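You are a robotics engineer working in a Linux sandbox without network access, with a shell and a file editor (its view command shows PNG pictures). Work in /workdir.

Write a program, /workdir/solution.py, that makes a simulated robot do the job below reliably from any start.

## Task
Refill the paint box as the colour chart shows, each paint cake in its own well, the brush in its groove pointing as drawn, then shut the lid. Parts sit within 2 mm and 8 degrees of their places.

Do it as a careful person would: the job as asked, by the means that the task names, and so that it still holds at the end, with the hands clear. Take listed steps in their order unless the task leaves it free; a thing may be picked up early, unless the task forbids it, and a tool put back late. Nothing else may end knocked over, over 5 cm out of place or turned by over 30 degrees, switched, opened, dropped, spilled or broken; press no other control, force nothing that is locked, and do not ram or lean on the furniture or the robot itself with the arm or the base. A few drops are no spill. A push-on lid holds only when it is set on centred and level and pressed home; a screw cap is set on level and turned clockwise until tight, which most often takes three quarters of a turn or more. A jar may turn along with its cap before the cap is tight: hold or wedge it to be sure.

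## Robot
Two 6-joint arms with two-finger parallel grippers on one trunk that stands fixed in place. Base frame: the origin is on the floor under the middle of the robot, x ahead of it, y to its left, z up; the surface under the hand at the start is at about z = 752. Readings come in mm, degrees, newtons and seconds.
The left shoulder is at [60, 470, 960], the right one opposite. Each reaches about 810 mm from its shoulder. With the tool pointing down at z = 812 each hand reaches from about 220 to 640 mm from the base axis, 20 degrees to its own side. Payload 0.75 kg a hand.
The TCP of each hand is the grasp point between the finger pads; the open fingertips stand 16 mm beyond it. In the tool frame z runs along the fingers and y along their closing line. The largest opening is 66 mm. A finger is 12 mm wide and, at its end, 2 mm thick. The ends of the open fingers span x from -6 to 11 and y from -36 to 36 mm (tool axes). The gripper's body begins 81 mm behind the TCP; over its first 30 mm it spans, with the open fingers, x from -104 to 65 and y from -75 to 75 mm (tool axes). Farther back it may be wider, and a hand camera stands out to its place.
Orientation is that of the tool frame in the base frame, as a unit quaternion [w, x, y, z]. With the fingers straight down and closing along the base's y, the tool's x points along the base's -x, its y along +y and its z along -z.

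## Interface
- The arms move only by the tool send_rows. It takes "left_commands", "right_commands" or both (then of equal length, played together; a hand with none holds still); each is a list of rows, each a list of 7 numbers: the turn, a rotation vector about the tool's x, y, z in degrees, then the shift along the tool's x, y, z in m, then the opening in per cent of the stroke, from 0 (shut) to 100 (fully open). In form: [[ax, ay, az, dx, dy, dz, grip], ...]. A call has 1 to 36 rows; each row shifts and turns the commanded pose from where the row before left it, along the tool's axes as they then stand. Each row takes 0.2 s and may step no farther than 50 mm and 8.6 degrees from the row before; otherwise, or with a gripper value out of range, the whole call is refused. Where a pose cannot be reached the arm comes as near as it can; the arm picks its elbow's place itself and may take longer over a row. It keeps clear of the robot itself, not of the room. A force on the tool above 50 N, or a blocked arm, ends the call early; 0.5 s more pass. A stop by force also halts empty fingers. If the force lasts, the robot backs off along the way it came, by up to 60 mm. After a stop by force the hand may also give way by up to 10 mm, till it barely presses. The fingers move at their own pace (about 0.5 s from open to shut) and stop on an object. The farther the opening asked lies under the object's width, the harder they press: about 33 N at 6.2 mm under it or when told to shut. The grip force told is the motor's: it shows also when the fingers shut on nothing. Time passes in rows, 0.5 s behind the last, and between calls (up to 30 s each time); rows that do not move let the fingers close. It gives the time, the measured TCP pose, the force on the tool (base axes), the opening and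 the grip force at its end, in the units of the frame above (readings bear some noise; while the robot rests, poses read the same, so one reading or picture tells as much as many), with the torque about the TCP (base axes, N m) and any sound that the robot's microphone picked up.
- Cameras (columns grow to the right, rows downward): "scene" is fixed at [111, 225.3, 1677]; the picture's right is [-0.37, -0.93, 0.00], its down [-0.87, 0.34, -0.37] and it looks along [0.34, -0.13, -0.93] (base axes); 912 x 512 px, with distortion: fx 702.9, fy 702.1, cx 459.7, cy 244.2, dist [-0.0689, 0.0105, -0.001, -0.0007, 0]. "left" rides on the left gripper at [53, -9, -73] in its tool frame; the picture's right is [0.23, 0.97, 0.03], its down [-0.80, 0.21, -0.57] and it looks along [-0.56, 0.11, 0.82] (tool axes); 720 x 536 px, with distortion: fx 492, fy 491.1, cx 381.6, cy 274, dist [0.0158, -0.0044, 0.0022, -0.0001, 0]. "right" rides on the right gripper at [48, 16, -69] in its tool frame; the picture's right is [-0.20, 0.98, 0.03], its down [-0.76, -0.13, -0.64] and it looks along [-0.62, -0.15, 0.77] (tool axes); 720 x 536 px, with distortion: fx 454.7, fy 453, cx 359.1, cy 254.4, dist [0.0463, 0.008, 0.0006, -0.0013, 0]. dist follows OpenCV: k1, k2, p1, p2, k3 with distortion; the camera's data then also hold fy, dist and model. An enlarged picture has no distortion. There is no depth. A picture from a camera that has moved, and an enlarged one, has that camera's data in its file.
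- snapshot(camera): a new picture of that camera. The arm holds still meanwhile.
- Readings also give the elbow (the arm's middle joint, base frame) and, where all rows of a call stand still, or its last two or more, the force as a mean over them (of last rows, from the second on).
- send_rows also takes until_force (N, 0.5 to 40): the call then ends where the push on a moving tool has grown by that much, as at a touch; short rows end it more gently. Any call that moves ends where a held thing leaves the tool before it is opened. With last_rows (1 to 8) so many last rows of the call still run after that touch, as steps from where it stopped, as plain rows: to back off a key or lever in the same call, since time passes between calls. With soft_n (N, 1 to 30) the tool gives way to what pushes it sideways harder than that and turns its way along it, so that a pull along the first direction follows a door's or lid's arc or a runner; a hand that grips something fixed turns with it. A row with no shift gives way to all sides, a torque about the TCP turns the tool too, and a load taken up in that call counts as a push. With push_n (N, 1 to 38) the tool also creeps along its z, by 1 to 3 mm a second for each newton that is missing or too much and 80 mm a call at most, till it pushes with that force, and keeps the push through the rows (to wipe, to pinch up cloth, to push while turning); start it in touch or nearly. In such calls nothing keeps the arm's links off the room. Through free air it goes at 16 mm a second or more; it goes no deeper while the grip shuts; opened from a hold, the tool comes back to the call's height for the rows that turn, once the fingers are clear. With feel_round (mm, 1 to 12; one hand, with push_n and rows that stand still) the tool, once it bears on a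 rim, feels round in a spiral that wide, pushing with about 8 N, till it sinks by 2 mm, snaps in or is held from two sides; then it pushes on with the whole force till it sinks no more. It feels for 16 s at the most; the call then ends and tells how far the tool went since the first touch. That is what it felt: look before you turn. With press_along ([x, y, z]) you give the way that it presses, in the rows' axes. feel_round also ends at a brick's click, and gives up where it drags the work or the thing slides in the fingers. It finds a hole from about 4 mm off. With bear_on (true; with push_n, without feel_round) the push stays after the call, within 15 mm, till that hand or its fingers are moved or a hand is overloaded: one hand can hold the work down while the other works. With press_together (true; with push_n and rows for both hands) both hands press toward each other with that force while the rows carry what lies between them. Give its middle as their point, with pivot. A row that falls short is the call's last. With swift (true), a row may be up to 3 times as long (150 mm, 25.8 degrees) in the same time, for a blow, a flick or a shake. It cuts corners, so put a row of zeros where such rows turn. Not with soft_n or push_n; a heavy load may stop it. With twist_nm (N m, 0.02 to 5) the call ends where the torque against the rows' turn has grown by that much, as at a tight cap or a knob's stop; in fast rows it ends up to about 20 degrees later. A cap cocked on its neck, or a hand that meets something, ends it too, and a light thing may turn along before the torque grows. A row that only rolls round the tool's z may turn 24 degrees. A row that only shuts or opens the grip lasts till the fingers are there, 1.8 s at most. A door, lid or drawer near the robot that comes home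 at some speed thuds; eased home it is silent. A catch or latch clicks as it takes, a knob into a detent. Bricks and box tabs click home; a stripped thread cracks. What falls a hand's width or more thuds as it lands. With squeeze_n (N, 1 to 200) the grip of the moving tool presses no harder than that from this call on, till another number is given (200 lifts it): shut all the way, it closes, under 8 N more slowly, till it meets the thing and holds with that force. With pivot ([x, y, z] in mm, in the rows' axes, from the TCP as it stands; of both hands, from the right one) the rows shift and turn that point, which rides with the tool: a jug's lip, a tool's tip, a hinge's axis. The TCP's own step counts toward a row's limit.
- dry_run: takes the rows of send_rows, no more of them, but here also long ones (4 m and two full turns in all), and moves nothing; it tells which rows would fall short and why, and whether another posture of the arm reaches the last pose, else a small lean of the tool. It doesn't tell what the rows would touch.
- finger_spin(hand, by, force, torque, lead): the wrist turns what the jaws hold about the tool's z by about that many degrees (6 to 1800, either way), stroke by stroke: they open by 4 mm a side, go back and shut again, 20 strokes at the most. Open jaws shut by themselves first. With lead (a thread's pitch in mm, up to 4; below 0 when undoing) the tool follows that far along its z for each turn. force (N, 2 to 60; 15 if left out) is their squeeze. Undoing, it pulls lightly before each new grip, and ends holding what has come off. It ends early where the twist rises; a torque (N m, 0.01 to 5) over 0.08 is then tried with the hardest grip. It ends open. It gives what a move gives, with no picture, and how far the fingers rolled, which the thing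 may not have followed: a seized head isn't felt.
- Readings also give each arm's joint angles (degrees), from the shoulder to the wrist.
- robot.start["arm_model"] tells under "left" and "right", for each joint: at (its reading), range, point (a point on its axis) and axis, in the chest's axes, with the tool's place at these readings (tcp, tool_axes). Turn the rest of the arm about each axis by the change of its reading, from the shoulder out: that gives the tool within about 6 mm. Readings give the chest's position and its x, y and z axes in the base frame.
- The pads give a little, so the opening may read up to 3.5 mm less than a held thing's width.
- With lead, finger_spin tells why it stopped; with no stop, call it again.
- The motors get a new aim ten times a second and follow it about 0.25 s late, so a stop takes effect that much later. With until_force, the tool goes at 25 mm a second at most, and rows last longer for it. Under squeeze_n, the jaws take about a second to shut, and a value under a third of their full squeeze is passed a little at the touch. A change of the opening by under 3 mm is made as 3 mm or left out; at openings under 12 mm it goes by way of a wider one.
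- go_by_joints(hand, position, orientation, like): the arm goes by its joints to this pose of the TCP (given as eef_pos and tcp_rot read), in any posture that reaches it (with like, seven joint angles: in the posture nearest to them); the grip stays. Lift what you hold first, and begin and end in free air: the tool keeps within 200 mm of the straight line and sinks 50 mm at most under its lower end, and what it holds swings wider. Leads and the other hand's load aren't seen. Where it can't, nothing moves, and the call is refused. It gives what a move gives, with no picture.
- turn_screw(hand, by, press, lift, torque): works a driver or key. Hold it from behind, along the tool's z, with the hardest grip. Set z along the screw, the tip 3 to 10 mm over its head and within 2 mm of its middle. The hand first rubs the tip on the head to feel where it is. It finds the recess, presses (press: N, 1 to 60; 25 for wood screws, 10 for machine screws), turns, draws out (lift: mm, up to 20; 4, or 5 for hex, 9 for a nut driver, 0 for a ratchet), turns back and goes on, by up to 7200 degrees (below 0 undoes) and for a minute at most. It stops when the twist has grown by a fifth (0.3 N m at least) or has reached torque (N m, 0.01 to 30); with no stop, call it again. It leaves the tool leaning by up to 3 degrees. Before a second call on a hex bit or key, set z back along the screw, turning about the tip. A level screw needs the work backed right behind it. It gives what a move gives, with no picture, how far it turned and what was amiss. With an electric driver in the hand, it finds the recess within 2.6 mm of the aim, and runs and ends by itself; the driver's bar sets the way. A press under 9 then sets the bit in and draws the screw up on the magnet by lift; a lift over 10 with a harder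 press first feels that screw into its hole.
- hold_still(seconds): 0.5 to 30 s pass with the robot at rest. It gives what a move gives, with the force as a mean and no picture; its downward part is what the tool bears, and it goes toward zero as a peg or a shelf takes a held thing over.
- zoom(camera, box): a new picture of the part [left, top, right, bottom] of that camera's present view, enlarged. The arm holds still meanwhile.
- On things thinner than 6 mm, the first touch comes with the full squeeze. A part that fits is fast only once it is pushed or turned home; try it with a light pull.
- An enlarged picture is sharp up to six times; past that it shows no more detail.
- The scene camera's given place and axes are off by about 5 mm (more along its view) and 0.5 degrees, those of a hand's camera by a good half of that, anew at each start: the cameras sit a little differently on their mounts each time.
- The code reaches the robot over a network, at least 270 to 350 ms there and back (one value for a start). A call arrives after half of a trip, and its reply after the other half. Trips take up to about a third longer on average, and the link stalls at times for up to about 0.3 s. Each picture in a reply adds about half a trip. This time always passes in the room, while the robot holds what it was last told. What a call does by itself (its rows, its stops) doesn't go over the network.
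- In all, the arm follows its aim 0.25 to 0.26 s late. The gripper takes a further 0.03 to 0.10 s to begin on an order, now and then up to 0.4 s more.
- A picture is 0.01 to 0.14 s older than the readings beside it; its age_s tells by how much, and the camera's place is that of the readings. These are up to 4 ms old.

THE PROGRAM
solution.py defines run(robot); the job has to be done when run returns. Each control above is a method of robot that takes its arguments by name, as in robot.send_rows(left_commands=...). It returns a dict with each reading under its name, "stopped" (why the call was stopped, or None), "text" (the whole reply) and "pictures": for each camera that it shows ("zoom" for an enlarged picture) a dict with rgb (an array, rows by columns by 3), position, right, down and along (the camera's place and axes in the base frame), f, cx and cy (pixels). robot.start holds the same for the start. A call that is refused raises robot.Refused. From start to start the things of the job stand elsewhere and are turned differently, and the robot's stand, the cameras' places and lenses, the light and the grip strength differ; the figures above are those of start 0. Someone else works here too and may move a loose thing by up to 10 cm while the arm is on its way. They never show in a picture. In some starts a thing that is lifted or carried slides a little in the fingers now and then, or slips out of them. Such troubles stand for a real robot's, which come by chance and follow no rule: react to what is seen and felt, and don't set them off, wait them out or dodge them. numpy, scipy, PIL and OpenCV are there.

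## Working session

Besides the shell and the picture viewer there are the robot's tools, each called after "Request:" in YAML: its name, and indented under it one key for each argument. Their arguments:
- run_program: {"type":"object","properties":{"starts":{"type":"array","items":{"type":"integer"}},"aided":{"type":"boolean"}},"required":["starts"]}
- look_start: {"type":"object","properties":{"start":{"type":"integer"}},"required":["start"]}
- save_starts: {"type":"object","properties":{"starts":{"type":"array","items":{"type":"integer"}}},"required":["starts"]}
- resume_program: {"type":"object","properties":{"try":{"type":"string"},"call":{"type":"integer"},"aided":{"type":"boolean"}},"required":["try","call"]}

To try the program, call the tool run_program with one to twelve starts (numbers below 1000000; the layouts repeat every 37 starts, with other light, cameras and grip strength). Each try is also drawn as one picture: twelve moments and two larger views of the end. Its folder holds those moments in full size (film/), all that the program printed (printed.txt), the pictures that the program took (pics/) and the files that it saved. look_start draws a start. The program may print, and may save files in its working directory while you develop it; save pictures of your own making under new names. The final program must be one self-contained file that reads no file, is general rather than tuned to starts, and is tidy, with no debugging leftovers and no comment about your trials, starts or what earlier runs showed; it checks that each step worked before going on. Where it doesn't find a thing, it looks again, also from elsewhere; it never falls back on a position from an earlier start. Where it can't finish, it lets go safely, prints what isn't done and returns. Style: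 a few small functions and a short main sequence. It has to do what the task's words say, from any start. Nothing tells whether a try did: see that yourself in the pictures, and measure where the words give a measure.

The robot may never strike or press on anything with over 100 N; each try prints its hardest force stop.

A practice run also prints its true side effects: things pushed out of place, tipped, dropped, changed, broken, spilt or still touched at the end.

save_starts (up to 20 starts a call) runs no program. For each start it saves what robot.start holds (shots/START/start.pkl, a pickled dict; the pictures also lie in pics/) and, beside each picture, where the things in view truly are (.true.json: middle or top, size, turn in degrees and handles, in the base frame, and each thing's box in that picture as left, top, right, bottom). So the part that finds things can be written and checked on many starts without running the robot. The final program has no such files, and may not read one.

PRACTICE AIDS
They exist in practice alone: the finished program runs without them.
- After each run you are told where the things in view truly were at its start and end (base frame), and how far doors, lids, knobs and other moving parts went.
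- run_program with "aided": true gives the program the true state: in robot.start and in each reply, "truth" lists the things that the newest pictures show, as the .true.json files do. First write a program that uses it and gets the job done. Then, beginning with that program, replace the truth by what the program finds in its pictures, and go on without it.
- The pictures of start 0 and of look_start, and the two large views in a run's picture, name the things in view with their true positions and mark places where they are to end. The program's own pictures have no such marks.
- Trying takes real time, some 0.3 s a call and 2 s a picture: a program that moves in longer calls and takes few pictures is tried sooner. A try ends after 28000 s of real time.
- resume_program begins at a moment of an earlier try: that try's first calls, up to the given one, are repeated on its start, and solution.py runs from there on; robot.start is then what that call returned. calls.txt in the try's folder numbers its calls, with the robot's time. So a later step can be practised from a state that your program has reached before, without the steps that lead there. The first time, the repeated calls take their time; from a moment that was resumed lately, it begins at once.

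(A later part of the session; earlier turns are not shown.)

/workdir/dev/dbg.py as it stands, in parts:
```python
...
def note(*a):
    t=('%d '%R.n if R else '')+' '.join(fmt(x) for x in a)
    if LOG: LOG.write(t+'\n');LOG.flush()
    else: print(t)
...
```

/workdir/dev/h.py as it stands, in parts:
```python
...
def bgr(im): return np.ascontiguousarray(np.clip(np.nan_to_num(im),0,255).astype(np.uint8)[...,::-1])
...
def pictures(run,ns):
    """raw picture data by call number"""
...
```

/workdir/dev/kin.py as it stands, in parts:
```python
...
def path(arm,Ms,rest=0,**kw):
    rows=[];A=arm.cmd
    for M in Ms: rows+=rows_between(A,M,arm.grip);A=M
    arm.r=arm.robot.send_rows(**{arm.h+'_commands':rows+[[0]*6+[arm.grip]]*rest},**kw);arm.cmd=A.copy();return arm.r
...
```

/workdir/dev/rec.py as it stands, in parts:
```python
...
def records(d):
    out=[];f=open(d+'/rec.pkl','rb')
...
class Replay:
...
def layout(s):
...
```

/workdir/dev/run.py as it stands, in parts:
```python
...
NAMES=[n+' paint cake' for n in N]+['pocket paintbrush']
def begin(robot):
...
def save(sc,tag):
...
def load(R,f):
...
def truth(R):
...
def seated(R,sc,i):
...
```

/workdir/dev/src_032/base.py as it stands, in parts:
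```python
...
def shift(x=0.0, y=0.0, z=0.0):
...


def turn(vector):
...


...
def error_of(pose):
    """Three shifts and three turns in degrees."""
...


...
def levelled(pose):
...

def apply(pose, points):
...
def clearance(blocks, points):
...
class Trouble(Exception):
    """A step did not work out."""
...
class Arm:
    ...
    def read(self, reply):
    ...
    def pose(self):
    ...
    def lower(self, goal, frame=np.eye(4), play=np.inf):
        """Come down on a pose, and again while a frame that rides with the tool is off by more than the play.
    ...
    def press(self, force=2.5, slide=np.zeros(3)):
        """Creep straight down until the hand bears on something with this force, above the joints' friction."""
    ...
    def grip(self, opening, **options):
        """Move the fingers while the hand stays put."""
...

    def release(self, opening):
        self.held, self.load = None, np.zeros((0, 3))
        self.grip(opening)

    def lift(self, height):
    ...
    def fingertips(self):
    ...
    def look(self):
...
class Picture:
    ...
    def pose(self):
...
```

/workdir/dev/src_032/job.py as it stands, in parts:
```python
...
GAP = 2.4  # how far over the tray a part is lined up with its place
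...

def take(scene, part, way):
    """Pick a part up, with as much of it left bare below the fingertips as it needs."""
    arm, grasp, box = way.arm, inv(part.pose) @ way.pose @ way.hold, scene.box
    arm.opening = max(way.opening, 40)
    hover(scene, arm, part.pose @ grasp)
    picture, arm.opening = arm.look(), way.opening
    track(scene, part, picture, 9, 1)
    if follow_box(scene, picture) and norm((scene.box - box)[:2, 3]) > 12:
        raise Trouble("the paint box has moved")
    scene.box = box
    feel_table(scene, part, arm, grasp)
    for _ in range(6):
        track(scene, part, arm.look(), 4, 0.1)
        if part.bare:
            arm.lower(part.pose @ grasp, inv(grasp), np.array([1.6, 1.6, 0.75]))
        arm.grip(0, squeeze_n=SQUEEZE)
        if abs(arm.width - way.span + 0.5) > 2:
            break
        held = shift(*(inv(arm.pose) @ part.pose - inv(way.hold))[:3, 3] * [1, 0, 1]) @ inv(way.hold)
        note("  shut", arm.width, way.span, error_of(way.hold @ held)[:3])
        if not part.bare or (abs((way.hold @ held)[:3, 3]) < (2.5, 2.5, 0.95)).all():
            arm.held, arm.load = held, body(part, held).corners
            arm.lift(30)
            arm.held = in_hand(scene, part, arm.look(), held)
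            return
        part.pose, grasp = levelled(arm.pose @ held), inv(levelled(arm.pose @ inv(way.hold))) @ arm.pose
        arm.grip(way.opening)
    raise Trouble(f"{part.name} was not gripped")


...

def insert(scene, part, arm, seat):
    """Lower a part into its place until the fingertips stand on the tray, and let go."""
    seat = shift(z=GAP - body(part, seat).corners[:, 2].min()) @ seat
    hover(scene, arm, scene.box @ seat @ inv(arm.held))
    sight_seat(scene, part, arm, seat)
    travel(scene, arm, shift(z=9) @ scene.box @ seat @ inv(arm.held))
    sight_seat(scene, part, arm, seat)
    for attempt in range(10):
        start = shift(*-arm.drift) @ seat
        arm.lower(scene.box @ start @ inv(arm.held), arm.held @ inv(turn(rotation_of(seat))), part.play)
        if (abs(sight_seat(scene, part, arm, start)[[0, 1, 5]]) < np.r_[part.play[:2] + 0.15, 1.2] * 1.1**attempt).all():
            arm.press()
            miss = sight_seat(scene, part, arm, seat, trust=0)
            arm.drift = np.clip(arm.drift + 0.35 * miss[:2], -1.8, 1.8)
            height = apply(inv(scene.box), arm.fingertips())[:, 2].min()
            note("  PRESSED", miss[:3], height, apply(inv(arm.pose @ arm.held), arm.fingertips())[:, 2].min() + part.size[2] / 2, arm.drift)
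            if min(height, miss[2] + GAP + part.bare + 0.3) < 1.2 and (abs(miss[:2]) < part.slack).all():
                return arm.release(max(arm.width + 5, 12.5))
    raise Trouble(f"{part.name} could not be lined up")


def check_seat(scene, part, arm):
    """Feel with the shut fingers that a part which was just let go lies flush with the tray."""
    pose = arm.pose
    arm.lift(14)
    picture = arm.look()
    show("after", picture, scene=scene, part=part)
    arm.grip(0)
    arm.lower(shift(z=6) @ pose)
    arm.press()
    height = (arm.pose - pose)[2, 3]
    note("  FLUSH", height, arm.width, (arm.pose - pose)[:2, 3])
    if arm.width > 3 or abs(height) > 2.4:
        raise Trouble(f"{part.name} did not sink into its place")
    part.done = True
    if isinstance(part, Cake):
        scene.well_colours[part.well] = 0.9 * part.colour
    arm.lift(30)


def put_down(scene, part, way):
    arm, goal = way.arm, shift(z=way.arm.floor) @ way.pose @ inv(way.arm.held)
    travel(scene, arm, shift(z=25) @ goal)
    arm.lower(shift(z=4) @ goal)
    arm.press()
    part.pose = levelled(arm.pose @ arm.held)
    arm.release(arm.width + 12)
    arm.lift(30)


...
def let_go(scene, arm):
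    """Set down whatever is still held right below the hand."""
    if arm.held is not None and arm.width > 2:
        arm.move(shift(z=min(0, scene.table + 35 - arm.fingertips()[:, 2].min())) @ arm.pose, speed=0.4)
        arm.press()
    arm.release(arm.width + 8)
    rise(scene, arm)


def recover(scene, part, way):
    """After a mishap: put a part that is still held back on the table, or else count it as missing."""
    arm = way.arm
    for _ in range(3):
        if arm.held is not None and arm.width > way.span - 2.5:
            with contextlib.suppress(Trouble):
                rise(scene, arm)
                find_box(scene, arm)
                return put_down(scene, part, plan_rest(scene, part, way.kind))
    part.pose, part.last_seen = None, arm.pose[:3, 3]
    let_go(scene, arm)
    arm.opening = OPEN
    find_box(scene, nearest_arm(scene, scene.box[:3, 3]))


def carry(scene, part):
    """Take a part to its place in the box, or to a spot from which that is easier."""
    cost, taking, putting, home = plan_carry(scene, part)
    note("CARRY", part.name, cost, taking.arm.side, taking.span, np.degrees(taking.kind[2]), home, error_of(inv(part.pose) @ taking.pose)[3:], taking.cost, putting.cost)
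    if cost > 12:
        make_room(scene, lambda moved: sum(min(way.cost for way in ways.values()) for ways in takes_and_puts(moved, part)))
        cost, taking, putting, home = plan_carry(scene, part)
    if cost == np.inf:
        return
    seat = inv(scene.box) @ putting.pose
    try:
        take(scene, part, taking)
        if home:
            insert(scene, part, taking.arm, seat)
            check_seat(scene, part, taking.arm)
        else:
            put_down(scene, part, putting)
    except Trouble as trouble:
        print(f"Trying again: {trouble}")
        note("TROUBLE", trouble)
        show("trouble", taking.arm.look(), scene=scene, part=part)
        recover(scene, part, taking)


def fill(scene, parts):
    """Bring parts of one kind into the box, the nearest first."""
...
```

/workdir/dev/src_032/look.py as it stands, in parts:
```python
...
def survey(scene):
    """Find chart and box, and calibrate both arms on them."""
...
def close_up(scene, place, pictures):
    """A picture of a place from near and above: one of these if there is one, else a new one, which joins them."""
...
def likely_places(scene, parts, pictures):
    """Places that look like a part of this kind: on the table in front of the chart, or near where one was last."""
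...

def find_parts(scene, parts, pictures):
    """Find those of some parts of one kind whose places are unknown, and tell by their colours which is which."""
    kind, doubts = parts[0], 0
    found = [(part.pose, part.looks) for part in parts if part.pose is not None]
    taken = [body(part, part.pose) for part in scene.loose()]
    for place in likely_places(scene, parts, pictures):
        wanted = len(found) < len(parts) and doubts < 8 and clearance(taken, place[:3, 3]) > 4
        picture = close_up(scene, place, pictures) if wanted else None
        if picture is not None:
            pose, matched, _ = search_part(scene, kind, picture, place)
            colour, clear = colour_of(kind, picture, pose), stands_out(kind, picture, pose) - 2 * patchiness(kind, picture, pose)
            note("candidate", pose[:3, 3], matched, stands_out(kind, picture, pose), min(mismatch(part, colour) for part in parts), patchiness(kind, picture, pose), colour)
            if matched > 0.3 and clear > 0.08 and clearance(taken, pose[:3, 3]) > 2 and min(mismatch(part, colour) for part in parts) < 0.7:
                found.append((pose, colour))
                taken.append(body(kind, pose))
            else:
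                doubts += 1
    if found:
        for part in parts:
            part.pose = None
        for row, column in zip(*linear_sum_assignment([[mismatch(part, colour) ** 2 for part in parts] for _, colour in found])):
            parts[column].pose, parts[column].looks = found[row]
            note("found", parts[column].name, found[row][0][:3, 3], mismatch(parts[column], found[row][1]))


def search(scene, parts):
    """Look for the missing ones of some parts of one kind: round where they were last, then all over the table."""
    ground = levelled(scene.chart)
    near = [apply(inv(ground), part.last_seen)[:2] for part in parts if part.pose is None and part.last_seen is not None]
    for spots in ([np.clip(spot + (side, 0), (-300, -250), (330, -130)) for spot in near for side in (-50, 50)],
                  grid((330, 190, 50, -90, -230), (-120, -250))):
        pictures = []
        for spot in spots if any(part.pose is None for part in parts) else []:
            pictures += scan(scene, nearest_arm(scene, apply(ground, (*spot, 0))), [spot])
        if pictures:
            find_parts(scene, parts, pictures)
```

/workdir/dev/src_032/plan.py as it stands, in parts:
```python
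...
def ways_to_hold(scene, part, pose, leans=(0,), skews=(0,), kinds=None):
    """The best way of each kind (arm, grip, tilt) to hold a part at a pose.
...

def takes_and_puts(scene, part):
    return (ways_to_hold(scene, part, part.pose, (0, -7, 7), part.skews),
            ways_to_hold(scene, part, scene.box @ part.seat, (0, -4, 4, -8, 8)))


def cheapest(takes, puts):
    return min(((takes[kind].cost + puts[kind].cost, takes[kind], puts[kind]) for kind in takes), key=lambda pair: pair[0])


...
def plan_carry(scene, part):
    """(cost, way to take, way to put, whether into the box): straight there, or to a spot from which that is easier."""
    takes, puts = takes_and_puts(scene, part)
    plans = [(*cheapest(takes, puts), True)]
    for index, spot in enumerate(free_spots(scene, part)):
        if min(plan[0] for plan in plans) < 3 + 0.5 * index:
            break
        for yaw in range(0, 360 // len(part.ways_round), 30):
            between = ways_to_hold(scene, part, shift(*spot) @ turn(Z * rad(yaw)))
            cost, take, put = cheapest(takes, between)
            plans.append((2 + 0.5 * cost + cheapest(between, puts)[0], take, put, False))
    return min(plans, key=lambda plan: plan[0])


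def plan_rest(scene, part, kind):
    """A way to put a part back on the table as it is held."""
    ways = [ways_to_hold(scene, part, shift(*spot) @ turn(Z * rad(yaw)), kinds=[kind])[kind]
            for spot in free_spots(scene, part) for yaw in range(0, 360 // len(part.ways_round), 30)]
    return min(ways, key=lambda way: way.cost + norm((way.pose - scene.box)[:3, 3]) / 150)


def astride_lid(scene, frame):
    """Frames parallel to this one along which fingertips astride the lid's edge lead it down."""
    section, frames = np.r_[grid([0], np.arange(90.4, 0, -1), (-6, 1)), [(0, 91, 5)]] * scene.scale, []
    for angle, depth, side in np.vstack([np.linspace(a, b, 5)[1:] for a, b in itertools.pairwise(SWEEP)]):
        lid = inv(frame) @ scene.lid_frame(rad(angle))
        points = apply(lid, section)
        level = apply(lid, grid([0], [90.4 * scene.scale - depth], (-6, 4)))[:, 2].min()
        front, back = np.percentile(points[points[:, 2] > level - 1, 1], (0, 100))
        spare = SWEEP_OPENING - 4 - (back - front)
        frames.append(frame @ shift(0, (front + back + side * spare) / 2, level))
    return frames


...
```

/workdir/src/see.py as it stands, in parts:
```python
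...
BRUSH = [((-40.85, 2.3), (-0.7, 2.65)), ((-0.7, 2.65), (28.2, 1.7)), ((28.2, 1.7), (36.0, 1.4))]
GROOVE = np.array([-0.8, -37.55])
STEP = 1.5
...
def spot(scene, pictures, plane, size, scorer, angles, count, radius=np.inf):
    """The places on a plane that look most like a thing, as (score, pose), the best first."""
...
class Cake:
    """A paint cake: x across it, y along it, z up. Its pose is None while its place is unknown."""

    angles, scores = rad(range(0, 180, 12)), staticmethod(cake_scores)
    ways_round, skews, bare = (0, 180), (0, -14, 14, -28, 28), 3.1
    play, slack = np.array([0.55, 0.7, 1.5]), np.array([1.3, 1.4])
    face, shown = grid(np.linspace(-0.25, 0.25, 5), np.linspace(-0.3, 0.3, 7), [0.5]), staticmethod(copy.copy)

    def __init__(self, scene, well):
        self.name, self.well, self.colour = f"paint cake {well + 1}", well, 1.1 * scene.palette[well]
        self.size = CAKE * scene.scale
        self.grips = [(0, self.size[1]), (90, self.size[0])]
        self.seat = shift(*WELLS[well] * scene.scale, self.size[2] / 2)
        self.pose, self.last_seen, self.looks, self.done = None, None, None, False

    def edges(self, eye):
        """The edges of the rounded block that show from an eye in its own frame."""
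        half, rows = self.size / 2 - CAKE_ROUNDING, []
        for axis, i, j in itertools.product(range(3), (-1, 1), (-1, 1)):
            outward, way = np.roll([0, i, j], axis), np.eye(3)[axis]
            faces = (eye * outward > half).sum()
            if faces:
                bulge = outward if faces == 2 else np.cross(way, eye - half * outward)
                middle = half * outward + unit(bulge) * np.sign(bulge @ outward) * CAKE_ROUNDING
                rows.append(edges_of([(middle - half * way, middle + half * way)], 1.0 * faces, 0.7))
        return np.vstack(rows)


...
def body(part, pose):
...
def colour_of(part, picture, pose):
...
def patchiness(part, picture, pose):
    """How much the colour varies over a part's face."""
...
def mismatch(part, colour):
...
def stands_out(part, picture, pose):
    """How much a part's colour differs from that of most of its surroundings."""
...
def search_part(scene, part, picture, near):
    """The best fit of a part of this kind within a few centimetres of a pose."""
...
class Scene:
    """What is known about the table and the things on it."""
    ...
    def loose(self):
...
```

```bash
cd /workdir && for s in 2 9; do grep -E "candidate|found " runs/027_start$s/log.txt | head -42 | cut -c1-130; python3 - <<E
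import sys;sys.path.insert(0,'dev')
from h import *
sc=pickle.load(open('runs/027_start$s/scene_found.pkl','rb'));T=rec.layout($s)
print([a.white for a in sc.arms])
for n,p in zip(N,sc.parts): print(n,p.colour,p.looks,p.pose[:2,3],T.get(n+' paint cake',{}).get('centre'))
E
done
```

```text
45 candidate [401.07 530.50 753.71] 0.92 0.89 0.36 [0.87 0.22 0.09]
45 found the brush [401.07 530.50 753.71] 0.36
47 candidate [500.72 -0.83 757.05] 0.91 1.40 0.20 [1.30 1.16 0.06]
47 candidate [456.17 -34.27 755.69] 0.69 1.22 0.10 [1.30 1.27 1.23]
50 candidate [409.96 -111.97 757.13] 0.75 1.06 0.13 [0.18 0.38 0.29]
53 candidate [445.43 81.84 755.67] 0.76 1.00 0.05 [0.23 0.25 0.28]
56 candidate [482.00 -79.56 756.39] 0.96 0.73 0.17 [0.34 0.79 0.28]
58 candidate [385.17 -27.30 757.11] 0.84 1.22 0.10 [0.15 0.17 0.27]
60 candidate [525.89 -79.99 755.32] 0.81 0.67 0.28 [0.86 0.22 0.36]
62 candidate [570.01 -11.13 756.86] 0.62 1.10 0.26 [0.18 0.23 0.58]
62 candidate [385.08 513.16 755.98] 0.33 0.73 0.28 [0.66 0.23 0.12]
62 candidate [388.45 9.82 756.27] 0.84 0.68 0.23 [1.03 0.24 0.24]
65 candidate [503.77 114.10 756.58] 0.69 0.57 0.13 [0.93 0.65 0.20]
65 candidate [455.36 23.75 756.51] 0.47 0.29 0.14 [0.66 0.35 0.29]
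67 candidate [369.67 110.24 755.74] 0.41 0.26 0.03 [0.46 0.32 0.27]
67 candidate [406.89 544.03 756.55] 0.52 0.31 0.12 [0.53 0.36 0.21]
67 found paint cake 2 [500.72 -0.83 757.05] 0.20
67 found paint cake 1 [456.17 -34.27 755.69] 0.10
67 found paint cake 8 [409.96 -111.97 757.13] 0.13
67 found paint cake 12 [445.43 81.84 755.67] 0.05
67 found paint cake 7 [482.00 -79.56 756.39] 0.17
67 found paint cake 6 [385.17 -27.30 757.11] 0.10
67 found paint cake 4 [525.89 -79.99 755.32] 0.28
67 found paint cake 5 [570.01 -11.13 756.86] 0.26
67 found paint cake 3 [388.45 9.82 756.27] 0.48
67 found paint cake 9 [503.77 114.10 756.58] 0.13
67 found paint cake 10 [455.36 23.75 756.51] 0.14
67 found paint cake 11 [406.89 544.03 756.55] 0.21
126 candidate [441.47 83.91 755.38] 0.65 0.99 0.04 [0.21 0.23 0.25]
126 found paint cake 1 [456.17 -34.27 755.69] 0.10
126 found paint cake 2 [500.72 -0.83 757.05] 0.20
126 found paint cake 3 [388.45 9.82 756.27] 0.48
126 found paint cake 4 [525.89 -79.99 755.32] 0.28
126 found paint cake 5 [570.01 -11.13 756.86] 0.26
126 found paint cake 6 [385.17 -27.30 757.11] 0.10
126 found paint cake 7 [482.00 -79.56 756.39] 0.17
126 found paint cake 8 [409.96 -111.97 757.13] 0.13
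126 found paint cake 9 [503.77 114.10 756.58] 0.13
126 found paint cake 10 [455.36 23.75 756.51] 0.14
126 found paint cake 11 [406.89 544.03 756.55] 0.21
126 found paint cake 12 [441.47 83.91 755.38] 0.04
179 candidate [413.29 115.39 755.97] 0.81 0.55 0.18 [0.96 0.69 0.23]
[array([167.03, 179.41, 202.97], dtype=float32), array([174.86, 177.40, 175.82], dtype=float32)]
white [1.11 1.05 0.99] [1.30 1.27 1.23] [456.17 -34.27] [453.0, -38.0, 756.0]
yellow [1.10 0.99 0.01] [1.30 1.16 0.06] [500.72  -0.83] [497.0, -6.0, 756.0]
scarlet [1.00 0.27 0.09] [1.03 0.24 0.24] [388.45   9.82] [384.0, 4.0, 756.0]
crimson [0.67 0.20 0.20] [0.86 0.22 0.36] [525.89 -79.99] [520.0, -87.0, 756.0]
bright blue [0.20 0.20 0.40] [0.18 0.23 0.58] [570.01 -11.13] [566.0, -18.0, 756.0]
dark blue [0.20 0.20 0.29] [0.15 0.17 0.27] [385.17 -27.30] [381.0, -33.0, 756.0]
light green [0.25 0.66 0.28] [0.34 0.79 0.28] [482.00 -79.56] [477.0, -86.0, 756.0]
dark green [0.17 0.29 0.25] [0.18 0.38 0.29] [ 409.96 -111.97] [404.0, -116.0, 756.0]
ochre [0.82 0.58 0.14] [0.93 0.65 0.20] [503.77 114.10] [502.0, 108.0, 756.0]
light brown [0.59 0.32 0.21] [0.66 0.35 0.29] [455.36  23.75] [451.0, 17.0, 756.0]
dark brown [0.43 0.30 0.25] [0.53 0.36 0.21] [406.89 544.03] [366.0, 105.0, 756.0]
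black [0.22 0.23 0.25] [0.23 0.25 0.28] [445.43  81.84] [443.0, 77.0, 756.0]
47 candidate [328.26 317.51 743.10] 0.84 1.32 0.34 [0.94 0.20 0.10]
47 found the brush [328.26 317.51 743.10] 0.34
50 candidate [357.95 -157.30 745.68] 0.73 1.83 0.58 [1.51 1.23 0.01]
52 candidate [403.71 -31.69 745.16] 0.78 0.84 0.20 [0.79 0.15 0.26]
54 candidate [481.48 -156.43 745.95] 0.62 1.31 0.22 [0.17 0.41 0.31]
56 candidate [285.16 -166.16 744.94] 0.69 1.02 0.21 [0.27 0.82 0.23]
58 candidate [287.39 -46.97 745.57] 0.72 1.23 0.34 [0.17 0.22 0.62]
58 candidate [378.51 -116.41 745.20] 0.84 0.92 0.33 [1.09 0.69 0.14]
58 candidate [322.30 -92.37 745.75] 0.57 1.30 0.09 [0.21 0.23 0.35]
58 candidate [310.62 -208.79 745.52] 0.59 0.54 0.10 [0.72 0.36 0.30]
58 candidate [353.82 -213.13 745.91] 0.78 0.86 0.06 [0.25 0.27 0.29]
58 candidate [326.93 345.88 745.29] 0.49 0.27 0.18 [0.74 0.47 0.39]
58 candidate [329.66 329.37 745.47] 0.28 0.34 0.14 [0.73 0.44 0.36]
58 candidate [332.74 -137.58 746.43] 0.82 0.99 0.09 [1.31 1.25 1.22]
58 candidate [334.61 304.51 745.34] 0.40 0.17 0.23 [0.75 0.53 0.43]
58 candidate [396.68 -177.24 745.66] 0.75 0.66 0.09 [0.55 0.37 0.32]
58 found paint cake 2 [357.95 -157.30 745.68] 0.58
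58 found paint cake 3 [403.71 -31.69 745.16] 0.36
58 found paint cake 8 [481.48 -156.43 745.95] 0.22
58 found paint cake 7 [285.16 -166.16 744.94] 0.21
58 found paint cake 5 [287.39 -46.97 745.57] 0.34
58 found paint cake 9 [378.51 -116.41 745.20] 0.33
58 found paint cake 6 [322.30 -92.37 745.75] 0.09
58 found paint cake 4 [310.62 -208.79 745.52] 0.32
58 found paint cake 12 [353.82 -213.13 745.91] 0.06
58 found paint cake 10 [326.93 345.88 745.29] 0.18
58 found paint cake 1 [332.74 -137.58 746.43] 0.09
58 found paint cake 11 [396.68 -177.24 745.66] 0.09
281 candidate [442.48 -227.54 746.42] 0.92 0.98 0.23 [1.34 0.25 0.21]
281 found paint cake 2 [357.95 -157.30 745.68] 0.58
281 found paint cake 4 [403.71 -31.69 745.16] 0.20
281 found paint cake 10 [310.62 -208.79 745.52] 0.10
281 found paint cake 7 [285.16 -166.16 744.94] 0.21
281 found paint cake 8 [481.48 -156.43 745.95] 0.22
281 found paint cake 11 [396.68 -177.24 745.66] 0.09
281 found paint cake 12 [353.82 -213.13 745.91] 0.06
281 found paint cake 3 [442.48 -227.54 746.42] 0.23
296 candidate [430.15 -83.66 745.53] 0.86 0.89 0.23 [0.90 0.17 0.30]
296 found paint cake 2 [357.95 -157.30 745.68] 0.58
296 found paint cake 3 [442.48 -227.54 746.42] 0.23
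296 found paint cake 7 [285.16 -166.16 744.94] 0.21
296 found paint cake 8 [481.48 -156.43 745.95] 0.22
[array([138.54, 145.31, 150.48], dtype=float32), array([161.00, 160.36, 178.43], dtype=float32)]
white [1.09 1.03 0.99] [1.31 1.25 1.22] [ 332.74 -137.58] [326.0, -135.0, 746.0]
yellow [1.12 0.94 0.08] [1.51 1.23 0.01] [ 357.95 -157.30] [351.0, -155.0, 746.0]
scarlet [0.98 0.25 0.20] [0.79 0.15 0.26] [403.71 -31.69] [436.0, -225.0, 746.0]
crimson [0.66 0.19 0.25] [0.72 0.36 0.30] [ 310.62 -208.79] [396.0, -29.0, 746.0]
bright blue [0.20 0.20 0.39] [0.17 0.22 0.62] [287.39 -46.97] [280.0, -45.0, 746.0]
dark blue [0.19 0.20 0.28] [0.21 0.23 0.35] [322.30 -92.37] [315.0, -90.0, 746.0]
light green [0.28 0.65 0.26] [0.27 0.82 0.23] [ 285.16 -166.16] [278.0, -164.0, 746.0]
dark green [0.18 0.29 0.24] [0.17 0.41 0.31] [ 481.48 -156.43] [475.0, -153.0, 746.0]
ochre [0.82 0.55 0.19] [1.09 0.69 0.14] [ 378.51 -116.41] [371.0, -114.0, 746.0]
light brown [0.57 0.31 0.24] [0.74 0.47 0.39] [326.93 345.88] [304.0, -206.0, 746.0]
dark brown [0.43 0.30 0.26] [0.55 0.37 0.32] [ 396.68 -177.24] [390.0, -175.0, 746.0]
black [0.22 0.23 0.24] [0.25 0.27 0.29] [ 353.82 -213.13] [347.0, -211.0, 746.0]
```

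```bash
cd /workdir && cat t48.py; cat > t54.py <<'E'
import sys;sys.path.insert(0,'dev')
from h import *
import look
dbg.LOG=open('/dev/null','w')
for d in sorted(sum([glob.glob(f'runs/{r}*') for r in sys.argv[1:]],[])):
    R=rec.Replay(d);sc=Scene(R);survey(sc);find_parts(sc,sc.parts[-1:],sc.pictures);T={}
    for r in R.R[:70]:
        if not isinstance(r[2],str):
            for t in r[2].get('truth',[]): T.setdefault(t['name'],t)
    kind=sc.parts[0];ground=shift(z=sc.table+kind.size[2]/2-sc.chart[2,3])@levelled(sc.chart);out=[]
    for score,place in spot(sc,sc.pictures,ground@shift(30,-160),(1100,370),kind.scores,kind.angles,30):
        depth=(inv(ground)@place)[1,3];t=min(T.values(),key=lambda t:norm(place[:2,3]-t['centre'][:2]));dd=norm(place[:2,3]-t['centre'][:2])
        if score>.03 and TABLE_EDGE<depth<-35: out.append('%.2f%s'%(score,'' if 'cake' in t['name'] and dd<16 else '(%s)'%(t['name'][-6:] if dd<70 else '-')))
    print(d[5:],*out,flush=True)
E
python3 t54.py 032 027
```

```text
import sys;sys.path.insert(0,'dev')
from h import *
import resource,io
for d in sys.argv[1:]:
    R=rec.Replay(d);dbg.LOG=io.StringIO();sc=Scene(R);t=time.time()
    try:
        survey(sc);find_parts(sc,sc.parts[-1:],sc.pictures);find_parts(sc,sc.parts[:-1],sc.pictures)
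        if any(p.pose is None for p in sc.parts[:-1]): search(sc,sc.parts[:-1])
    except rec.End: print('END')
    T=rec.layout(int(d.split('start')[-1]));print(d,round(time.time()-t),resource.getrusage(0).ru_maxrss//1024,'MB')
    for l in dbg.LOG.getvalue().splitlines():
        if l.startswith('cand'):
            v=l.replace('[','').replace(']','').split();p=np.array(v[1:3],float)
            n=min(T,key=lambda n:norm(T[n]['centre'][:2]-p));ok=norm(T[n]['centre'][:2]-p)<9
            if not ok or float(v[4])<.65 or float(v[7])>.08: print('  ',n[:11] if ok else 'FALSE '+n[:6],*v[4:8])
027_start11 0.83 0.62 0.47 0.43 0.42 0.41 0.36 0.32 0.31 0.29 0.26 0.25(tbrush) 0.22(tbrush) 0.22(-) 0.20 0.18(tbrush) 0.17(t cake) 0.15(-) 0.13(t cake) 0.13(t cake) 0.12(t cake)
027_start12 0.77 0.57 0.50 0.48 0.36 0.34 0.28 0.27 0.25(tbrush) 0.25 0.21 0.19(tbrush) 0.19(tbrush) 0.16 0.16 0.14(-) 0.13 0.11 0.10(-)
027_start2 0.66 0.52 0.50 0.44 0.43 0.40 0.36 0.32 0.27(tbrush) 0.27 0.26 0.24 0.20 0.20(tbrush) 0.20(tbrush) 0.19(tbrush) 0.15(t cake) 0.14(t cake) 0.14(t cake) 0.12(t cake) 0.12(t cake)
027_start20 0.58 0.58 0.56 0.52 0.47 0.38 0.37 0.37 0.29 0.28 0.27(-) 0.23 0.22(tbrush) 0.20(tbrush) 0.20 0.18(tbrush) 0.15(tbrush) 0.12 0.11
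027_start24 0.63 0.55 0.50 0.48 0.45 0.42 0.40 0.37 0.33 0.24 0.24(-) 0.21(tbrush) 0.19(tbrush) 0.18(-) 0.16(tbrush) 0.16 0.15(t cake) 0.15 0.13(-) 0.10(-)
027_start31 0.84 0.54 0.53 0.52 0.49 0.47 0.43 0.42 0.39 0.35(-) 0.30 0.26 0.25(e card) 0.23(tbrush) 0.20(-) 0.19 0.17(e card) 0.15(e card)
027_start4 0.57 0.56 0.52 0.48 0.45 0.44 0.40 0.40 0.39 0.26 0.23 0.23(tbrush) 0.22 0.22(tbrush) 0.18(tbrush) 0.15 0.13(t cake) 0.12(tbrush)
027_start6 0.57 0.55 0.51 0.49 0.46 0.43 0.41 0.34 0.33 0.22 0.21(tbrush) 0.20 0.19(t cake) 0.18(tbrush) 0.18 0.16(tbrush) 0.15(-) 0.14(-) 0.13(-) 0.13(t cake)
027_start8 0.67 0.56 0.51 0.50 0.45 0.39 0.35 0.35 0.31 0.25 0.21(tbrush) 0.21(tbrush) 0.18(-) 0.17(tbrush) 0.16 0.16 0.14(-) 0.14(tbrush) 0.14 0.12(t cake)
027_start9 0.52 0.45 0.40 0.37 0.37 0.36 0.35 0.28 0.26 0.25(tbrush) 0.25(tbrush) 0.24 0.23(tbrush) 0.22 0.22 0.16(-) 0.14(t cake) 0.13 0.12(t cake)
032_start13 0.86 0.58 0.49 0.46 0.44 0.43 0.42 0.42 0.38 0.32 0.32 0.24(tbrush) 0.22(tbrush) 0.20(tbrush) 0.20 0.17(t cake) 0.17(tbrush) 0.16(-) 0.13
032_start17 0.71 0.58 0.55 0.54 0.45 0.45 0.44 0.35 0.35 0.31 0.25 0.23(tbrush) 0.21(tbrush) 0.19(-) 0.15(-) 0.14 0.14(tbrush) 0.11(t cake)
032_start18 0.81 0.60 0.59 0.53 0.49 0.39 0.39 0.37 0.33 0.29 0.27(e card) 0.24(e card) 0.23(tbrush) 0.22(e card) 0.17(e card) 0.15 0.15(tbrush) 0.14(tbrush) 0.13(-) 0.13 0.13(e card)
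032_start20 0.58 0.57 0.54 0.52 0.47 0.38 0.37 0.36 0.29 0.28 0.27(-) 0.22(tbrush) 0.21 0.20(tbrush) 0.20 0.18(tbrush) 0.15(tbrush) 0.11 0.11
032_start21 0.72 0.60 0.53 0.47 0.45 0.45 0.42 0.41 0.35 0.32 0.23 0.23(tbrush) 0.19(tbrush) 0.17 0.16(tbrush) 0.15 0.12
032_start23 0.75 0.67 0.66 0.55 0.49 0.48 0.44 0.43 0.33 0.30 0.23(tbrush) 0.17(tbrush) 0.17(t cake) 0.17(-) 0.15 0.15(tbrush) 0.13 0.12 0.11
032_start25 0.85 0.55 0.53 0.49 0.39 0.35 0.34 0.32(-) 0.31 0.30 0.29 0.23(sponge) 0.22(tbrush) 0.22(tbrush) 0.21 0.18(tbrush) 0.17(sponge) 0.17(tbrush) 0.17 0.15 0.12(t cake)
032_start6 0.56 0.54 0.50 0.50 0.47 0.43 0.39 0.34 0.33 0.22 0.21(tbrush) 0.20 0.18(tbrush) 0.17 0.16(tbrush) 0.15(-) 0.15(t cake) 0.15(-) 0.14(-) 0.13(t cake)
```

```bash
cd /workdir && cat > t55.py <<'E'
import sys,re;sys.path.insert(0,'dev')
from h import *
G=[]
for d in sorted(sum([glob.glob(f'runs/{r}*') for r in sys.argv[1:]],[])):
    R=[r for r in rec.records(d) if not isinstance(r[2],str)];T=dict(rec.layout(int(d.split('start')[-1])));k=0
    for l in open(d+'/log.txt'):
        if ' candidate' in l:
            n=int(l.split()[0]);v=np.array([float(x) for x in re.findall(r'-?\d+\.\d+|nan',l)])
            for r in R[k:n+1]: T.update({t['name']:t for t in r[2].get('truth',[])})
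            k=n;t=min(T.values(),key=lambda t:norm(v[:2]-t['centre'][:2]));ok=norm(v[:2]-t['centre'][:2])<14
            if not ok or v[3]<.45 or v[4]-2*v[6]<.2: print(d[5:],n,t['name'][:11] if ok else 'FALSE '+t['name'][:8],'m %.2f clear %.2f mis %.2f patch %.2f'%(v[3],v[4]-2*v[6],v[5],v[6]),'ACC' if v[3]>.3 and v[4]-2*v[6]>.08 and v[5]<.7 else '')
E
python3 t55.py 032 031
```

```text
031_start0 64 FALSE light br m 0.43 clear -0.16 mis 0.27 patch 0.12 
031_start0 64 FALSE light gr m 0.27 clear -0.05 mis 0.36 patch 0.04 
031_start11 58 FALSE sponge m 0.35 clear -0.17 mis 0.35 patch 0.13 
031_start20 58 FALSE bright b m 0.31 clear -0.03 mis 0.22 patch 0.03 
031_start20 58 light brown m 0.64 clear 0.17 mis 0.07 patch 0.08 ACC
031_start8 60 FALSE light gr m 0.19 clear -0.03 mis 0.34 patch 0.03 
031_start8 62 FALSE light gr m 0.31 clear -0.08 mis 0.37 patch 0.06 
031_start8 64 FALSE light gr m 0.24 clear -0.03 mis 0.32 patch 0.04 
032_start17 60 FALSE rinsing  m 0.14 clear -0.12 mis 0.37 patch 0.08 
032_start17 62 FALSE ochre pa m 0.17 clear -0.07 mis 0.29 patch 0.05 
032_start18 67 FALSE bauble c m 0.13 clear -0.88 mis 0.05 patch 0.45 
032_start18 67 FALSE bauble c m 0.41 clear 0.02 mis 0.06 patch 0.01 
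032_start18 67 bauble card m 0.28 clear -0.01 mis 0.07 patch 0.01 
032_start18 67 FALSE bauble c m 0.44 clear 0.00 mis 0.05 patch 0.01 
032_start18 67 dark brown  m 0.48 clear 0.20 mis 0.11 patch 0.05 ACC
032_start18 70 FALSE light gr m 0.13 clear -0.04 mis 0.24 patch 0.03 
032_start20 58 FALSE bright b m 0.20 clear -0.04 mis 0.21 patch 0.03 
032_start20 58 light brown m 0.59 clear 0.17 mis 0.06 patch 0.09 ACC
032_start23 61 FALSE crimson  m 0.12 clear -0.02 mis 0.31 patch 0.02 
032_start23 63 FALSE white pa m 0.38 clear -0.03 mis 0.28 patch 0.05 
032_start25 53 pocket pain m 0.73 clear 0.03 mis 0.68 patch 0.28 
032_start25 64 FALSE crimson  m 0.12 clear -0.06 mis 0.33 patch 0.04 
032_start25 70 FALSE sponge m 0.33 clear -0.06 mis 0.22 patch 0.07 
032_start25 72 FALSE sponge m 0.49 clear -0.05 mis 0.23 patch 0.05 
032_start25 218 FALSE sponge m 0.35 clear -0.08 mis 0.31 patch 0.06 
032_start25 218 FALSE sponge m 0.39 clear 0.01 mis 0.31 patch 0.06 
032_start25 242 FALSE sponge m 0.31 clear -0.07 mis 0.29 patch 0.06 
032_start25 242 FALSE sponge m 0.35 clear -0.08 mis 0.32 patch 0.06 
032_start25 244 FALSE light br m 0.19 clear -0.02 mis 0.34 patch 0.02 
032_start25 246 FALSE sponge m 0.22 clear -0.04 mis 0.34 patch 0.03 
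032_start25 246 FALSE sponge m 0.43 clear -0.07 mis 0.32 patch 0.05 
032_start25 248 FALSE sponge m 0.34 clear -0.04 mis 0.33 patch 0.04 
032_start25 256 FALSE sponge m 0.35 clear -0.07 mis 0.32 patch 0.06 
032_start25 283 FALSE sponge m 0.42 clear -0.07 mis 0.30 patch 0.07 
032_start25 285 FALSE light br m 0.14 clear -0.03 mis 0.34 patch 0.02 
032_start25 285 FALSE sponge m 0.33 clear -0.06 mis 0.30 patch 0.05 
032_start25 287 FALSE sponge m 0.20 clear -0.01 mis 0.33 patch 0.02 
032_start25 287 FALSE sponge m 0.48 clear -0.05 mis 0.32 patch 0.05 
032_start25 289 FALSE sponge m 0.42 clear -0.04 mis 0.30 patch 0.05 
032_start25 289 FALSE sponge m 0.20 clear -1.31 mis 0.30 patch 0.69 
032_start6 60 light brown m 0.44 clear 0.32 mis 0.09 patch 0.04 ACC
```

```bash
cd /workdir && grep -E "candidate|found the" runs/032_start25/log.txt | sed -n '1,5p;$p' | cut -c1-120; grep -B2 "found the" runs/032_start*/log.txt | grep cand | cut -c1-140;  python3 - <<'E'
import sys;sys.path.insert(0,'dev')
from h import *
P=pictures('032_start25',{53,52,51})
for n,(c,d,mv,T) in P.items(): print(n,c);cv2.imwrite('v.png',bgr(d['rgb']))
E
```

```text
53 candidate [394.63 300.85 753.41] 0.73 0.59 0.68 0.28 [1.09 0.79 0.26]
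53 candidate [407.59 302.87 753.98] 0.82 0.60 0.15 0.08 [0.98 0.31 0.23]
53 found the brush [407.59 302.87 753.98] 0.15
56 candidate [258.94 -156.31 756.25] 0.77 1.54 0.54 0.04 [1.10 1.05 0.00]
58 candidate [233.99 -86.58 754.97] 0.89 1.10 0.47 0.05 [1.04 0.29 0.07]
289 candidate [417.04 -492.57 755.22] 0.20 0.07 0.30 0.69 [0.22 0.47 0.32]
runs/032_start13/log.txt-48 candidate [407.72 358.83 754.19] 0.77 0.65 0.16 0.07 [1.02 0.30 0.21]
runs/032_start17/log.txt-47 candidate [517.33 341.77 756.03] 0.98 0.80 0.20 0.01 [0.90 0.18 0.14]
runs/032_start18/log.txt-47 candidate [426.02 401.29 754.10] 0.85 0.52 0.26 0.03 [1.00 0.29 0.35]
runs/032_start20/log.txt-45 candidate [440.20 413.53 747.92] 0.98 0.84 0.12 0.07 [0.94 0.23 0.19]
runs/032_start21/log.txt-47 candidate [385.79 437.83 755.61] 0.93 0.61 0.14 0.04 [0.97 0.30 0.26]
runs/032_start23/log.txt-48 candidate [410.85 251.92 757.02] 0.71 0.55 0.17 0.13 [0.93 0.31 0.28]
runs/032_start25/log.txt-53 candidate [394.63 300.85 753.41] 0.73 0.59 0.68 0.28 [1.09 0.79 0.26]
runs/032_start25/log.txt-53 candidate [407.59 302.87 753.98] 0.82 0.60 0.15 0.08 [0.98 0.31 0.23]
runs/032_start6/log.txt-47 candidate [310.77 283.93 748.50] 0.96 0.49 0.14 0.02 [0.89 0.27 0.26]
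51 left
53 left
```

View /workdir/v.png

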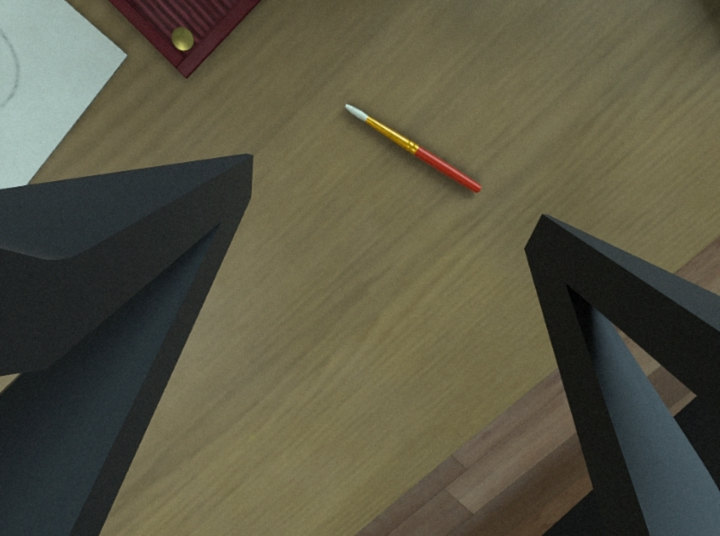

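```bash
cd /workdir && cat dev/ed.py && python3 - <<'E'
import sys;sys.path.insert(0,'dev')
def sub(f,a,b):
    s=open('src/'+f).read();assert s.count(a)==1,(f,a,s.count(a));open('src/'+f,'w').write(s.replace(a,b))
def between(f,a,b,new):
    s=open('src/'+f).read();i=s.index(a);j=s.index(b,i);open('src/'+f,'w').write(s[:i]+new+s[j:])
sub('see.py','GROOVE = np.array([-0.8,','GROOVE = np.array([-0.6,')
sub('see.py','(0, -14, 14, -28, 28), 3.1','(0, -14, 14, -28, 28), 3.4')
sub('see.py','np.array([1.3, 1.4])','np.array([0.7, 1.4])')
between('plan.py','def takes_and_puts','def cheapest','''def takes_and_puts(scene, part, leans=(0, -7, 7)):
    return ways_to_hold(scene, part, part.pose, leans, part.skews), ways_to_hold(scene, part, scene.box @ part.seat)


''')
sub('plan.py','''    plans = [(*cheapest(takes, puts), True)]
''','''    # Between leaning fingers a part sits too askew for its place.
    plans = [(*cheapest(*takes_and_puts(scene, part, leans=(0,))), True)]
''')
between('plan.py','def plan_rest','def astride_lid','''def plan_rest(scene, part, kind, topple):
    """A way to put a held part back on the table; if it is to topple over, with the hand leaning far to one side."""
    kind, leans = ((*kind[:2], 0), (-42, 42)) if topple else (kind, (0,))
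    ways = [ways_to_hold(scene, part, shift(*spot) @ turn(Z * rad(yaw)), leans, kinds=[kind])[kind]
            for spot in free_spots(scene, part) for yaw in range(0, 360 // len(part.ways_round), 30)]
    if all(way.cost == np.inf for way in ways):
        raise Trouble(f"there is no free spot for {part.name}")
    return min(ways, key=lambda way: way.cost + norm((way.pose - scene.box)[:3, 3]) / 150)


''')
between('look.py','def find_parts','def search(','''def looks_right(parts, picture, pose):
    """Whether a pose holds an even patch of colour that stands out, suits one of the parts and is the right way round."""
    kind = parts[0]
    unlike = [min(mismatch(part, colour_of(kind, picture, pose @ turn(Z * flip))) for part in parts) for flip in (0, np.pi)]
    note("candidate", pose[:3, 3], stands_out(kind, picture, pose), patchiness(kind, picture, pose), *unlike)
    return stands_out(kind, picture, pose) - 2 * patchiness(kind, picture, pose) > 0.08 and unlike[0] < min(0.8, unlike[1] + 0.05)


def find_parts(scene, parts, pictures):
    """Find those of some parts of one kind whose places are unknown, and tell by their colours which is which."""
    kind, doubts = parts[0], 0
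    found = [(part.pose, part.looks) for part in parts if part.pose is not None]
    taken = [body(part, part.pose) for part in scene.loose()]
    for place in likely_places(scene, parts, pictures):
        wanted = len(found) < len(parts) and doubts < 8 and clearance(taken, place[:3, 3]) > 4
        picture = close_up(scene, place, pictures) if wanted else None
        if picture is not None:
            pose, matched, _ = search_part(scene, kind, picture, place)
            note("matched", matched)
            if matched > 0.3 and clearance(taken, pose[:3, 3]) > 2 and looks_right(parts, picture, pose):
                found.append((pose, colour_of(kind, picture, pose)))
                taken.append(body(kind, pose))
            else:
                doubts += 1
    if found:
        for part in parts:
            part.pose = None
        for row, column in zip(*linear_sum_assignment([[mismatch(part, colour) ** 2 for part in parts] for _, colour in found])):
            parts[column].pose, parts[column].looks = found[row]
            note("found", parts[column].name, found[row][0][:3, 3], mismatch(parts[column], found[row][1]))


''')
between('job.py','''        if abs(arm.width - way.span + 0.5) > 2:''','''            arm.lift(30)
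            arm.held = in_hand''','''        held = shift(*(inv(arm.pose) @ part.pose - inv(way.hold))[:3, 3] * [1, 0, 1]) @ inv(way.hold)
        note("  shut", arm.width, way.span, error_of(way.hold @ held)[:3])
        if abs(arm.width - way.span + 0.5) > 2:
            if on_its_side(part, arm):
                arm.hold(held, body(part, held))
            break
        if not part.bare or (abs((way.hold @ held)[:3, 3]) < (2.5, 2.5, 0.9)).all():
            arm.hold(held, body(part, held))
''')
sub('job.py','''def take(scene''','''def on_its_side(part, arm):
    """Whether the shut fingers have a cake by its flat faces."""
    return isinstance(part, Cake) and abs(arm.width - part.size[2] + 0.5) < 1.8


def take(scene''')
sub('base.py','''    def release(self''','''    def hold(self, pose, block):
        """Note that something is held at a pose in the tool's frame, and what room it takes."""
        self.held, self.load = pose, block.corners

    def release(self''')
sub('job.py','''"""Lower a part into its place until the fingertips stand on the tray, and let go."""''','''"""Lower a part into its place until the fingertips stand on the tray."""''')
sub('job.py','''            height = apply(inv(scene.box), arm.fingertips())[:, 2].min()
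''','''            height = over_tray(scene, arm)
''')
sub('job.py','''miss[2] + GAP + part.bare + 0.3) < 1.2 and (abs(miss[:2]) < part.slack).all():
                return arm.release(max(arm.width + 5, 12.5))''','''miss[2] + GAP + part.bare + 0.3) < 1.2 and (abs(miss[:2]) < part.slack).all():
                return''')
sub('job.py','''def insert(''','''def over_tray(scene, arm):
    return apply(inv(scene.box), arm.fingertips())[:, 2].min()


def insert(''')
between('job.py','def check_seat','    part.done = True','''def touch_again(arm, pose, opening):
    arm.lift(14)
    arm.grip(opening)
    arm.lower(shift(z=6) @ pose)
    arm.press()


def leave_seated(scene, part, arm):
    """Let go of a part and feel with the shut fingers that it lies flush; take hold of it again if it sticks out."""
    pose, held = arm.pose, arm.held
    arm.release(max(arm.width + 5, 12.5))
    touch_again(arm, pose, 0)
    height = over_tray(scene, arm)
    note("  FLUSH", height, arm.width, (arm.pose - pose)[:3, 3])
    if abs(height) > 2.0:
        touch_again(arm, pose, part.size[:2].min() + 14)
        arm.grip(0)
        note("  pinched", arm.width)
        if arm.width > 2 or height < -4:
            arm.hold(held, body(part, held))
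            raise Trouble(f"{part.name} did not sink into its place")
''')
sub('job.py','check_seat(scene, part, taking.arm)','leave_seated(scene, part, taking.arm)')
sub('job.py','''    arm.lower(shift(z=4) @ goal)
    arm.press()
    part.pose''','''    arm.lower(shift(z=5) @ goal)
    arm.press()
    part.pose''')
sub('job.py','arm.held is not None and arm.width > way.span - 2.5:','arm.held is not None and arm.width > 2:')
sub('job.py','plan_rest(scene, part, way.kind))','plan_rest(scene, part, way.kind, on_its_side(part, arm)))')
E
sed -n 190,200p runs/032_start25/calls.txt | cut -c1-120
cat > dev/drv_side.py <<'E'
import sys;sys.path[:0]=['/workdir/src','/workdir/dev']
from run import *
import run as dev
def run(robot):
    R=begin(robot);sc=load(R,'032_start25/scene_173.pkl');p=sc.parts[8];arm=sc.arms[1];sc.busy=arm
    M=[];f=open('/workdir/runs/032_start25/meta.pkl','rb')
    while not M or M[-1]['n']<195: M.append(pickle.load(f))
    cost,taking,putting,home=plan_carry(sc,p);sc.box=M[-1]['box'];arm.aim=None;arm.opening=0;sc.arms[0].aim=None
    held=inv(arm.pose)@M[-1]['poses'][0];arm.hold(held,body(p,held))
    way=taking._replace(arm=arm,span=p.size[0],kind=(arm,p.grips[1],rad(11)))
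    try: leave_seated(sc,p,arm);print('seated',seated(R,sc,8))
    except Trouble as t:
        print(t);recover(sc,p,way)
    arm.look();print(R.n,truth(R).get(NAMES[8]),p.pose[:3,3]);save(sc,'toppled')
    fill(sc,[p]);print(seated(R,sc,8))
E
cp dev/drv_side.py solution.py
```

```text
def sub(f,a,b,n=1):
    f='/workdir/src/'+f+'.py';s=open(f).read();assert s.count(a)==1 or (n==0 and a in s),(f,a,s.count(a));open(f,'w').write(s.replace(a,b))
def between(f,a,b,new):
    f='/workdir/src/'+f+'.py';s=open(f).read();i=s.index(a);j=s.index(b,i) if b else len(s);open(f,'w').write(s[:i]+new+s[j:])
190 406.3 s send_rows
191 406.8 s snapshot
192 409.3 s send_rows
193 409.8 s snapshot
194 412.1 s send_rows
195 412.5 s snapshot
196 413.9 s go_by_joints
197 415.5 s send_rows
198 417.2 s send_rows
199 417.6 s snapshot
200 419.1 s send_rows
```

Request:
resume_program:
  try: "032_start25"
  call: 197
  aided: true

```text
start 25: the program ran to its end; ended at 519 s after 55 calls; force stops 0; side effects: none; picture: runs/033_start25/film.png
truly, at the start (base frame, mm): watercolour paint box middle [348.0, 61.0, 756.0], turned 85.0 degrees; light green paint cake middle [267.0, -244.0, 751.0], turned -64.0 degrees; white paint cake middle [296.0, -200.0, 751.0], turned -135.0 degrees; dark green paint cake middle [312.0, -80.0, 751.0], turned -92.0 degrees; yellow paint cake middle [253.0, -158.0, 751.0], turned -93.0 degrees; ochre paint cake middle [318.0, -121.0, 751.0], turned 108.0 degrees; light brown paint cake middle [401.0, -276.0, 751.0], turned 164.0 degrees; crimson paint cake middle [311.0, -261.0, 751.0], turned 12.0 degrees; dark brown paint cake middle [374.0, -59.0, 751.0], turned 47.0 degrees; bright blue paint cake middle [235.0, -207.0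, 751.0], turned -23.0 degrees; black paint cake middle [269.0, -116.0, 751.0], turned -87.0 degrees; dark blue paint cake middle [381.0, -143.0, 751.0], turned 22.0 degrees; pocket paintbrush middle [402.0, 303.0, 750.0], turned 11.0 degrees; paint box lid middle [423.0, 55.0, 803.0], turned to 122.0 degrees (shut 0.0, open 122.0); colour chart middle [514.0, 20.0, 883.0], turned -96.0 degrees; flowered water mug middle [645.0, -281.0, 800.0], turned -114.0 degrees
truly, at the end (base frame, mm): watercolour paint box middle [350.0, 61.0, 756.0], turned 87.0 degrees; light green paint cake middle [267.0, -244.0, 751.0], turned -64.0 degrees; white paint cake middle [296.0, -200.0, 751.0], turned -135.0 degrees; dark green paint cake middle [339.0, 92.0, 759.0], turned -91.0 degrees; yellow paint cake middle [253.0, -158.0, 751.0], turned -93.0 degrees; ochre paint cake middle [338.0, 72.0, 759.0], turned -93.0 degrees; light brown paint cake middle [401.0, -276.0, 751.0], turned 164.0 degrees; crimson paint cake middle [311.0, -261.0, 751.0], turned 12.0 degrees; dark brown paint cake middle [337.0, 30.0, 759.0], turned 87.0 degrees; bright blue paint cake middle [235.0, -207.0, 751.0], turned -23.0 degrees; black paint cake middle [269.0, -116.0, 751.0], turned -87.0 degrees; dark blue paint cake middle [381.0, -143.0, 751.0], turned 22.0 degrees; pocket paintbrush middle [402.0, 303.0, 750.0], turned 11.0 degrees; paint box lid middle [425.0, 57.0, 803.0], turned to 122.0 degrees (shut 0.0, open 122.0); colour chart middle [514.0, 20.0, 883.0], turned -96.0 degrees; sponge middle [433.0, -450.0, 767.0]
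truly, parts that move: paint box lid turns from 0 (shut) to 122 (open) degrees: 122 at the start, 122 to 122 on the way, 122 at the end
paint cake 9 did not sink into its place
24 {'name': 'ochre paint cake', 'centre': [265.0, 20.0, 751.0], 'size': [12.0, 29.0, 8.0], 'yaw': -90.0, 'tilt': 0, 'foot_top_z': [747.0, 755.0]} [271.06  25.08 759.04]
[-0.12 0.44 12.00] yaw 0 tilt 0 box [350.0, 61.0, 756.0] 87
```

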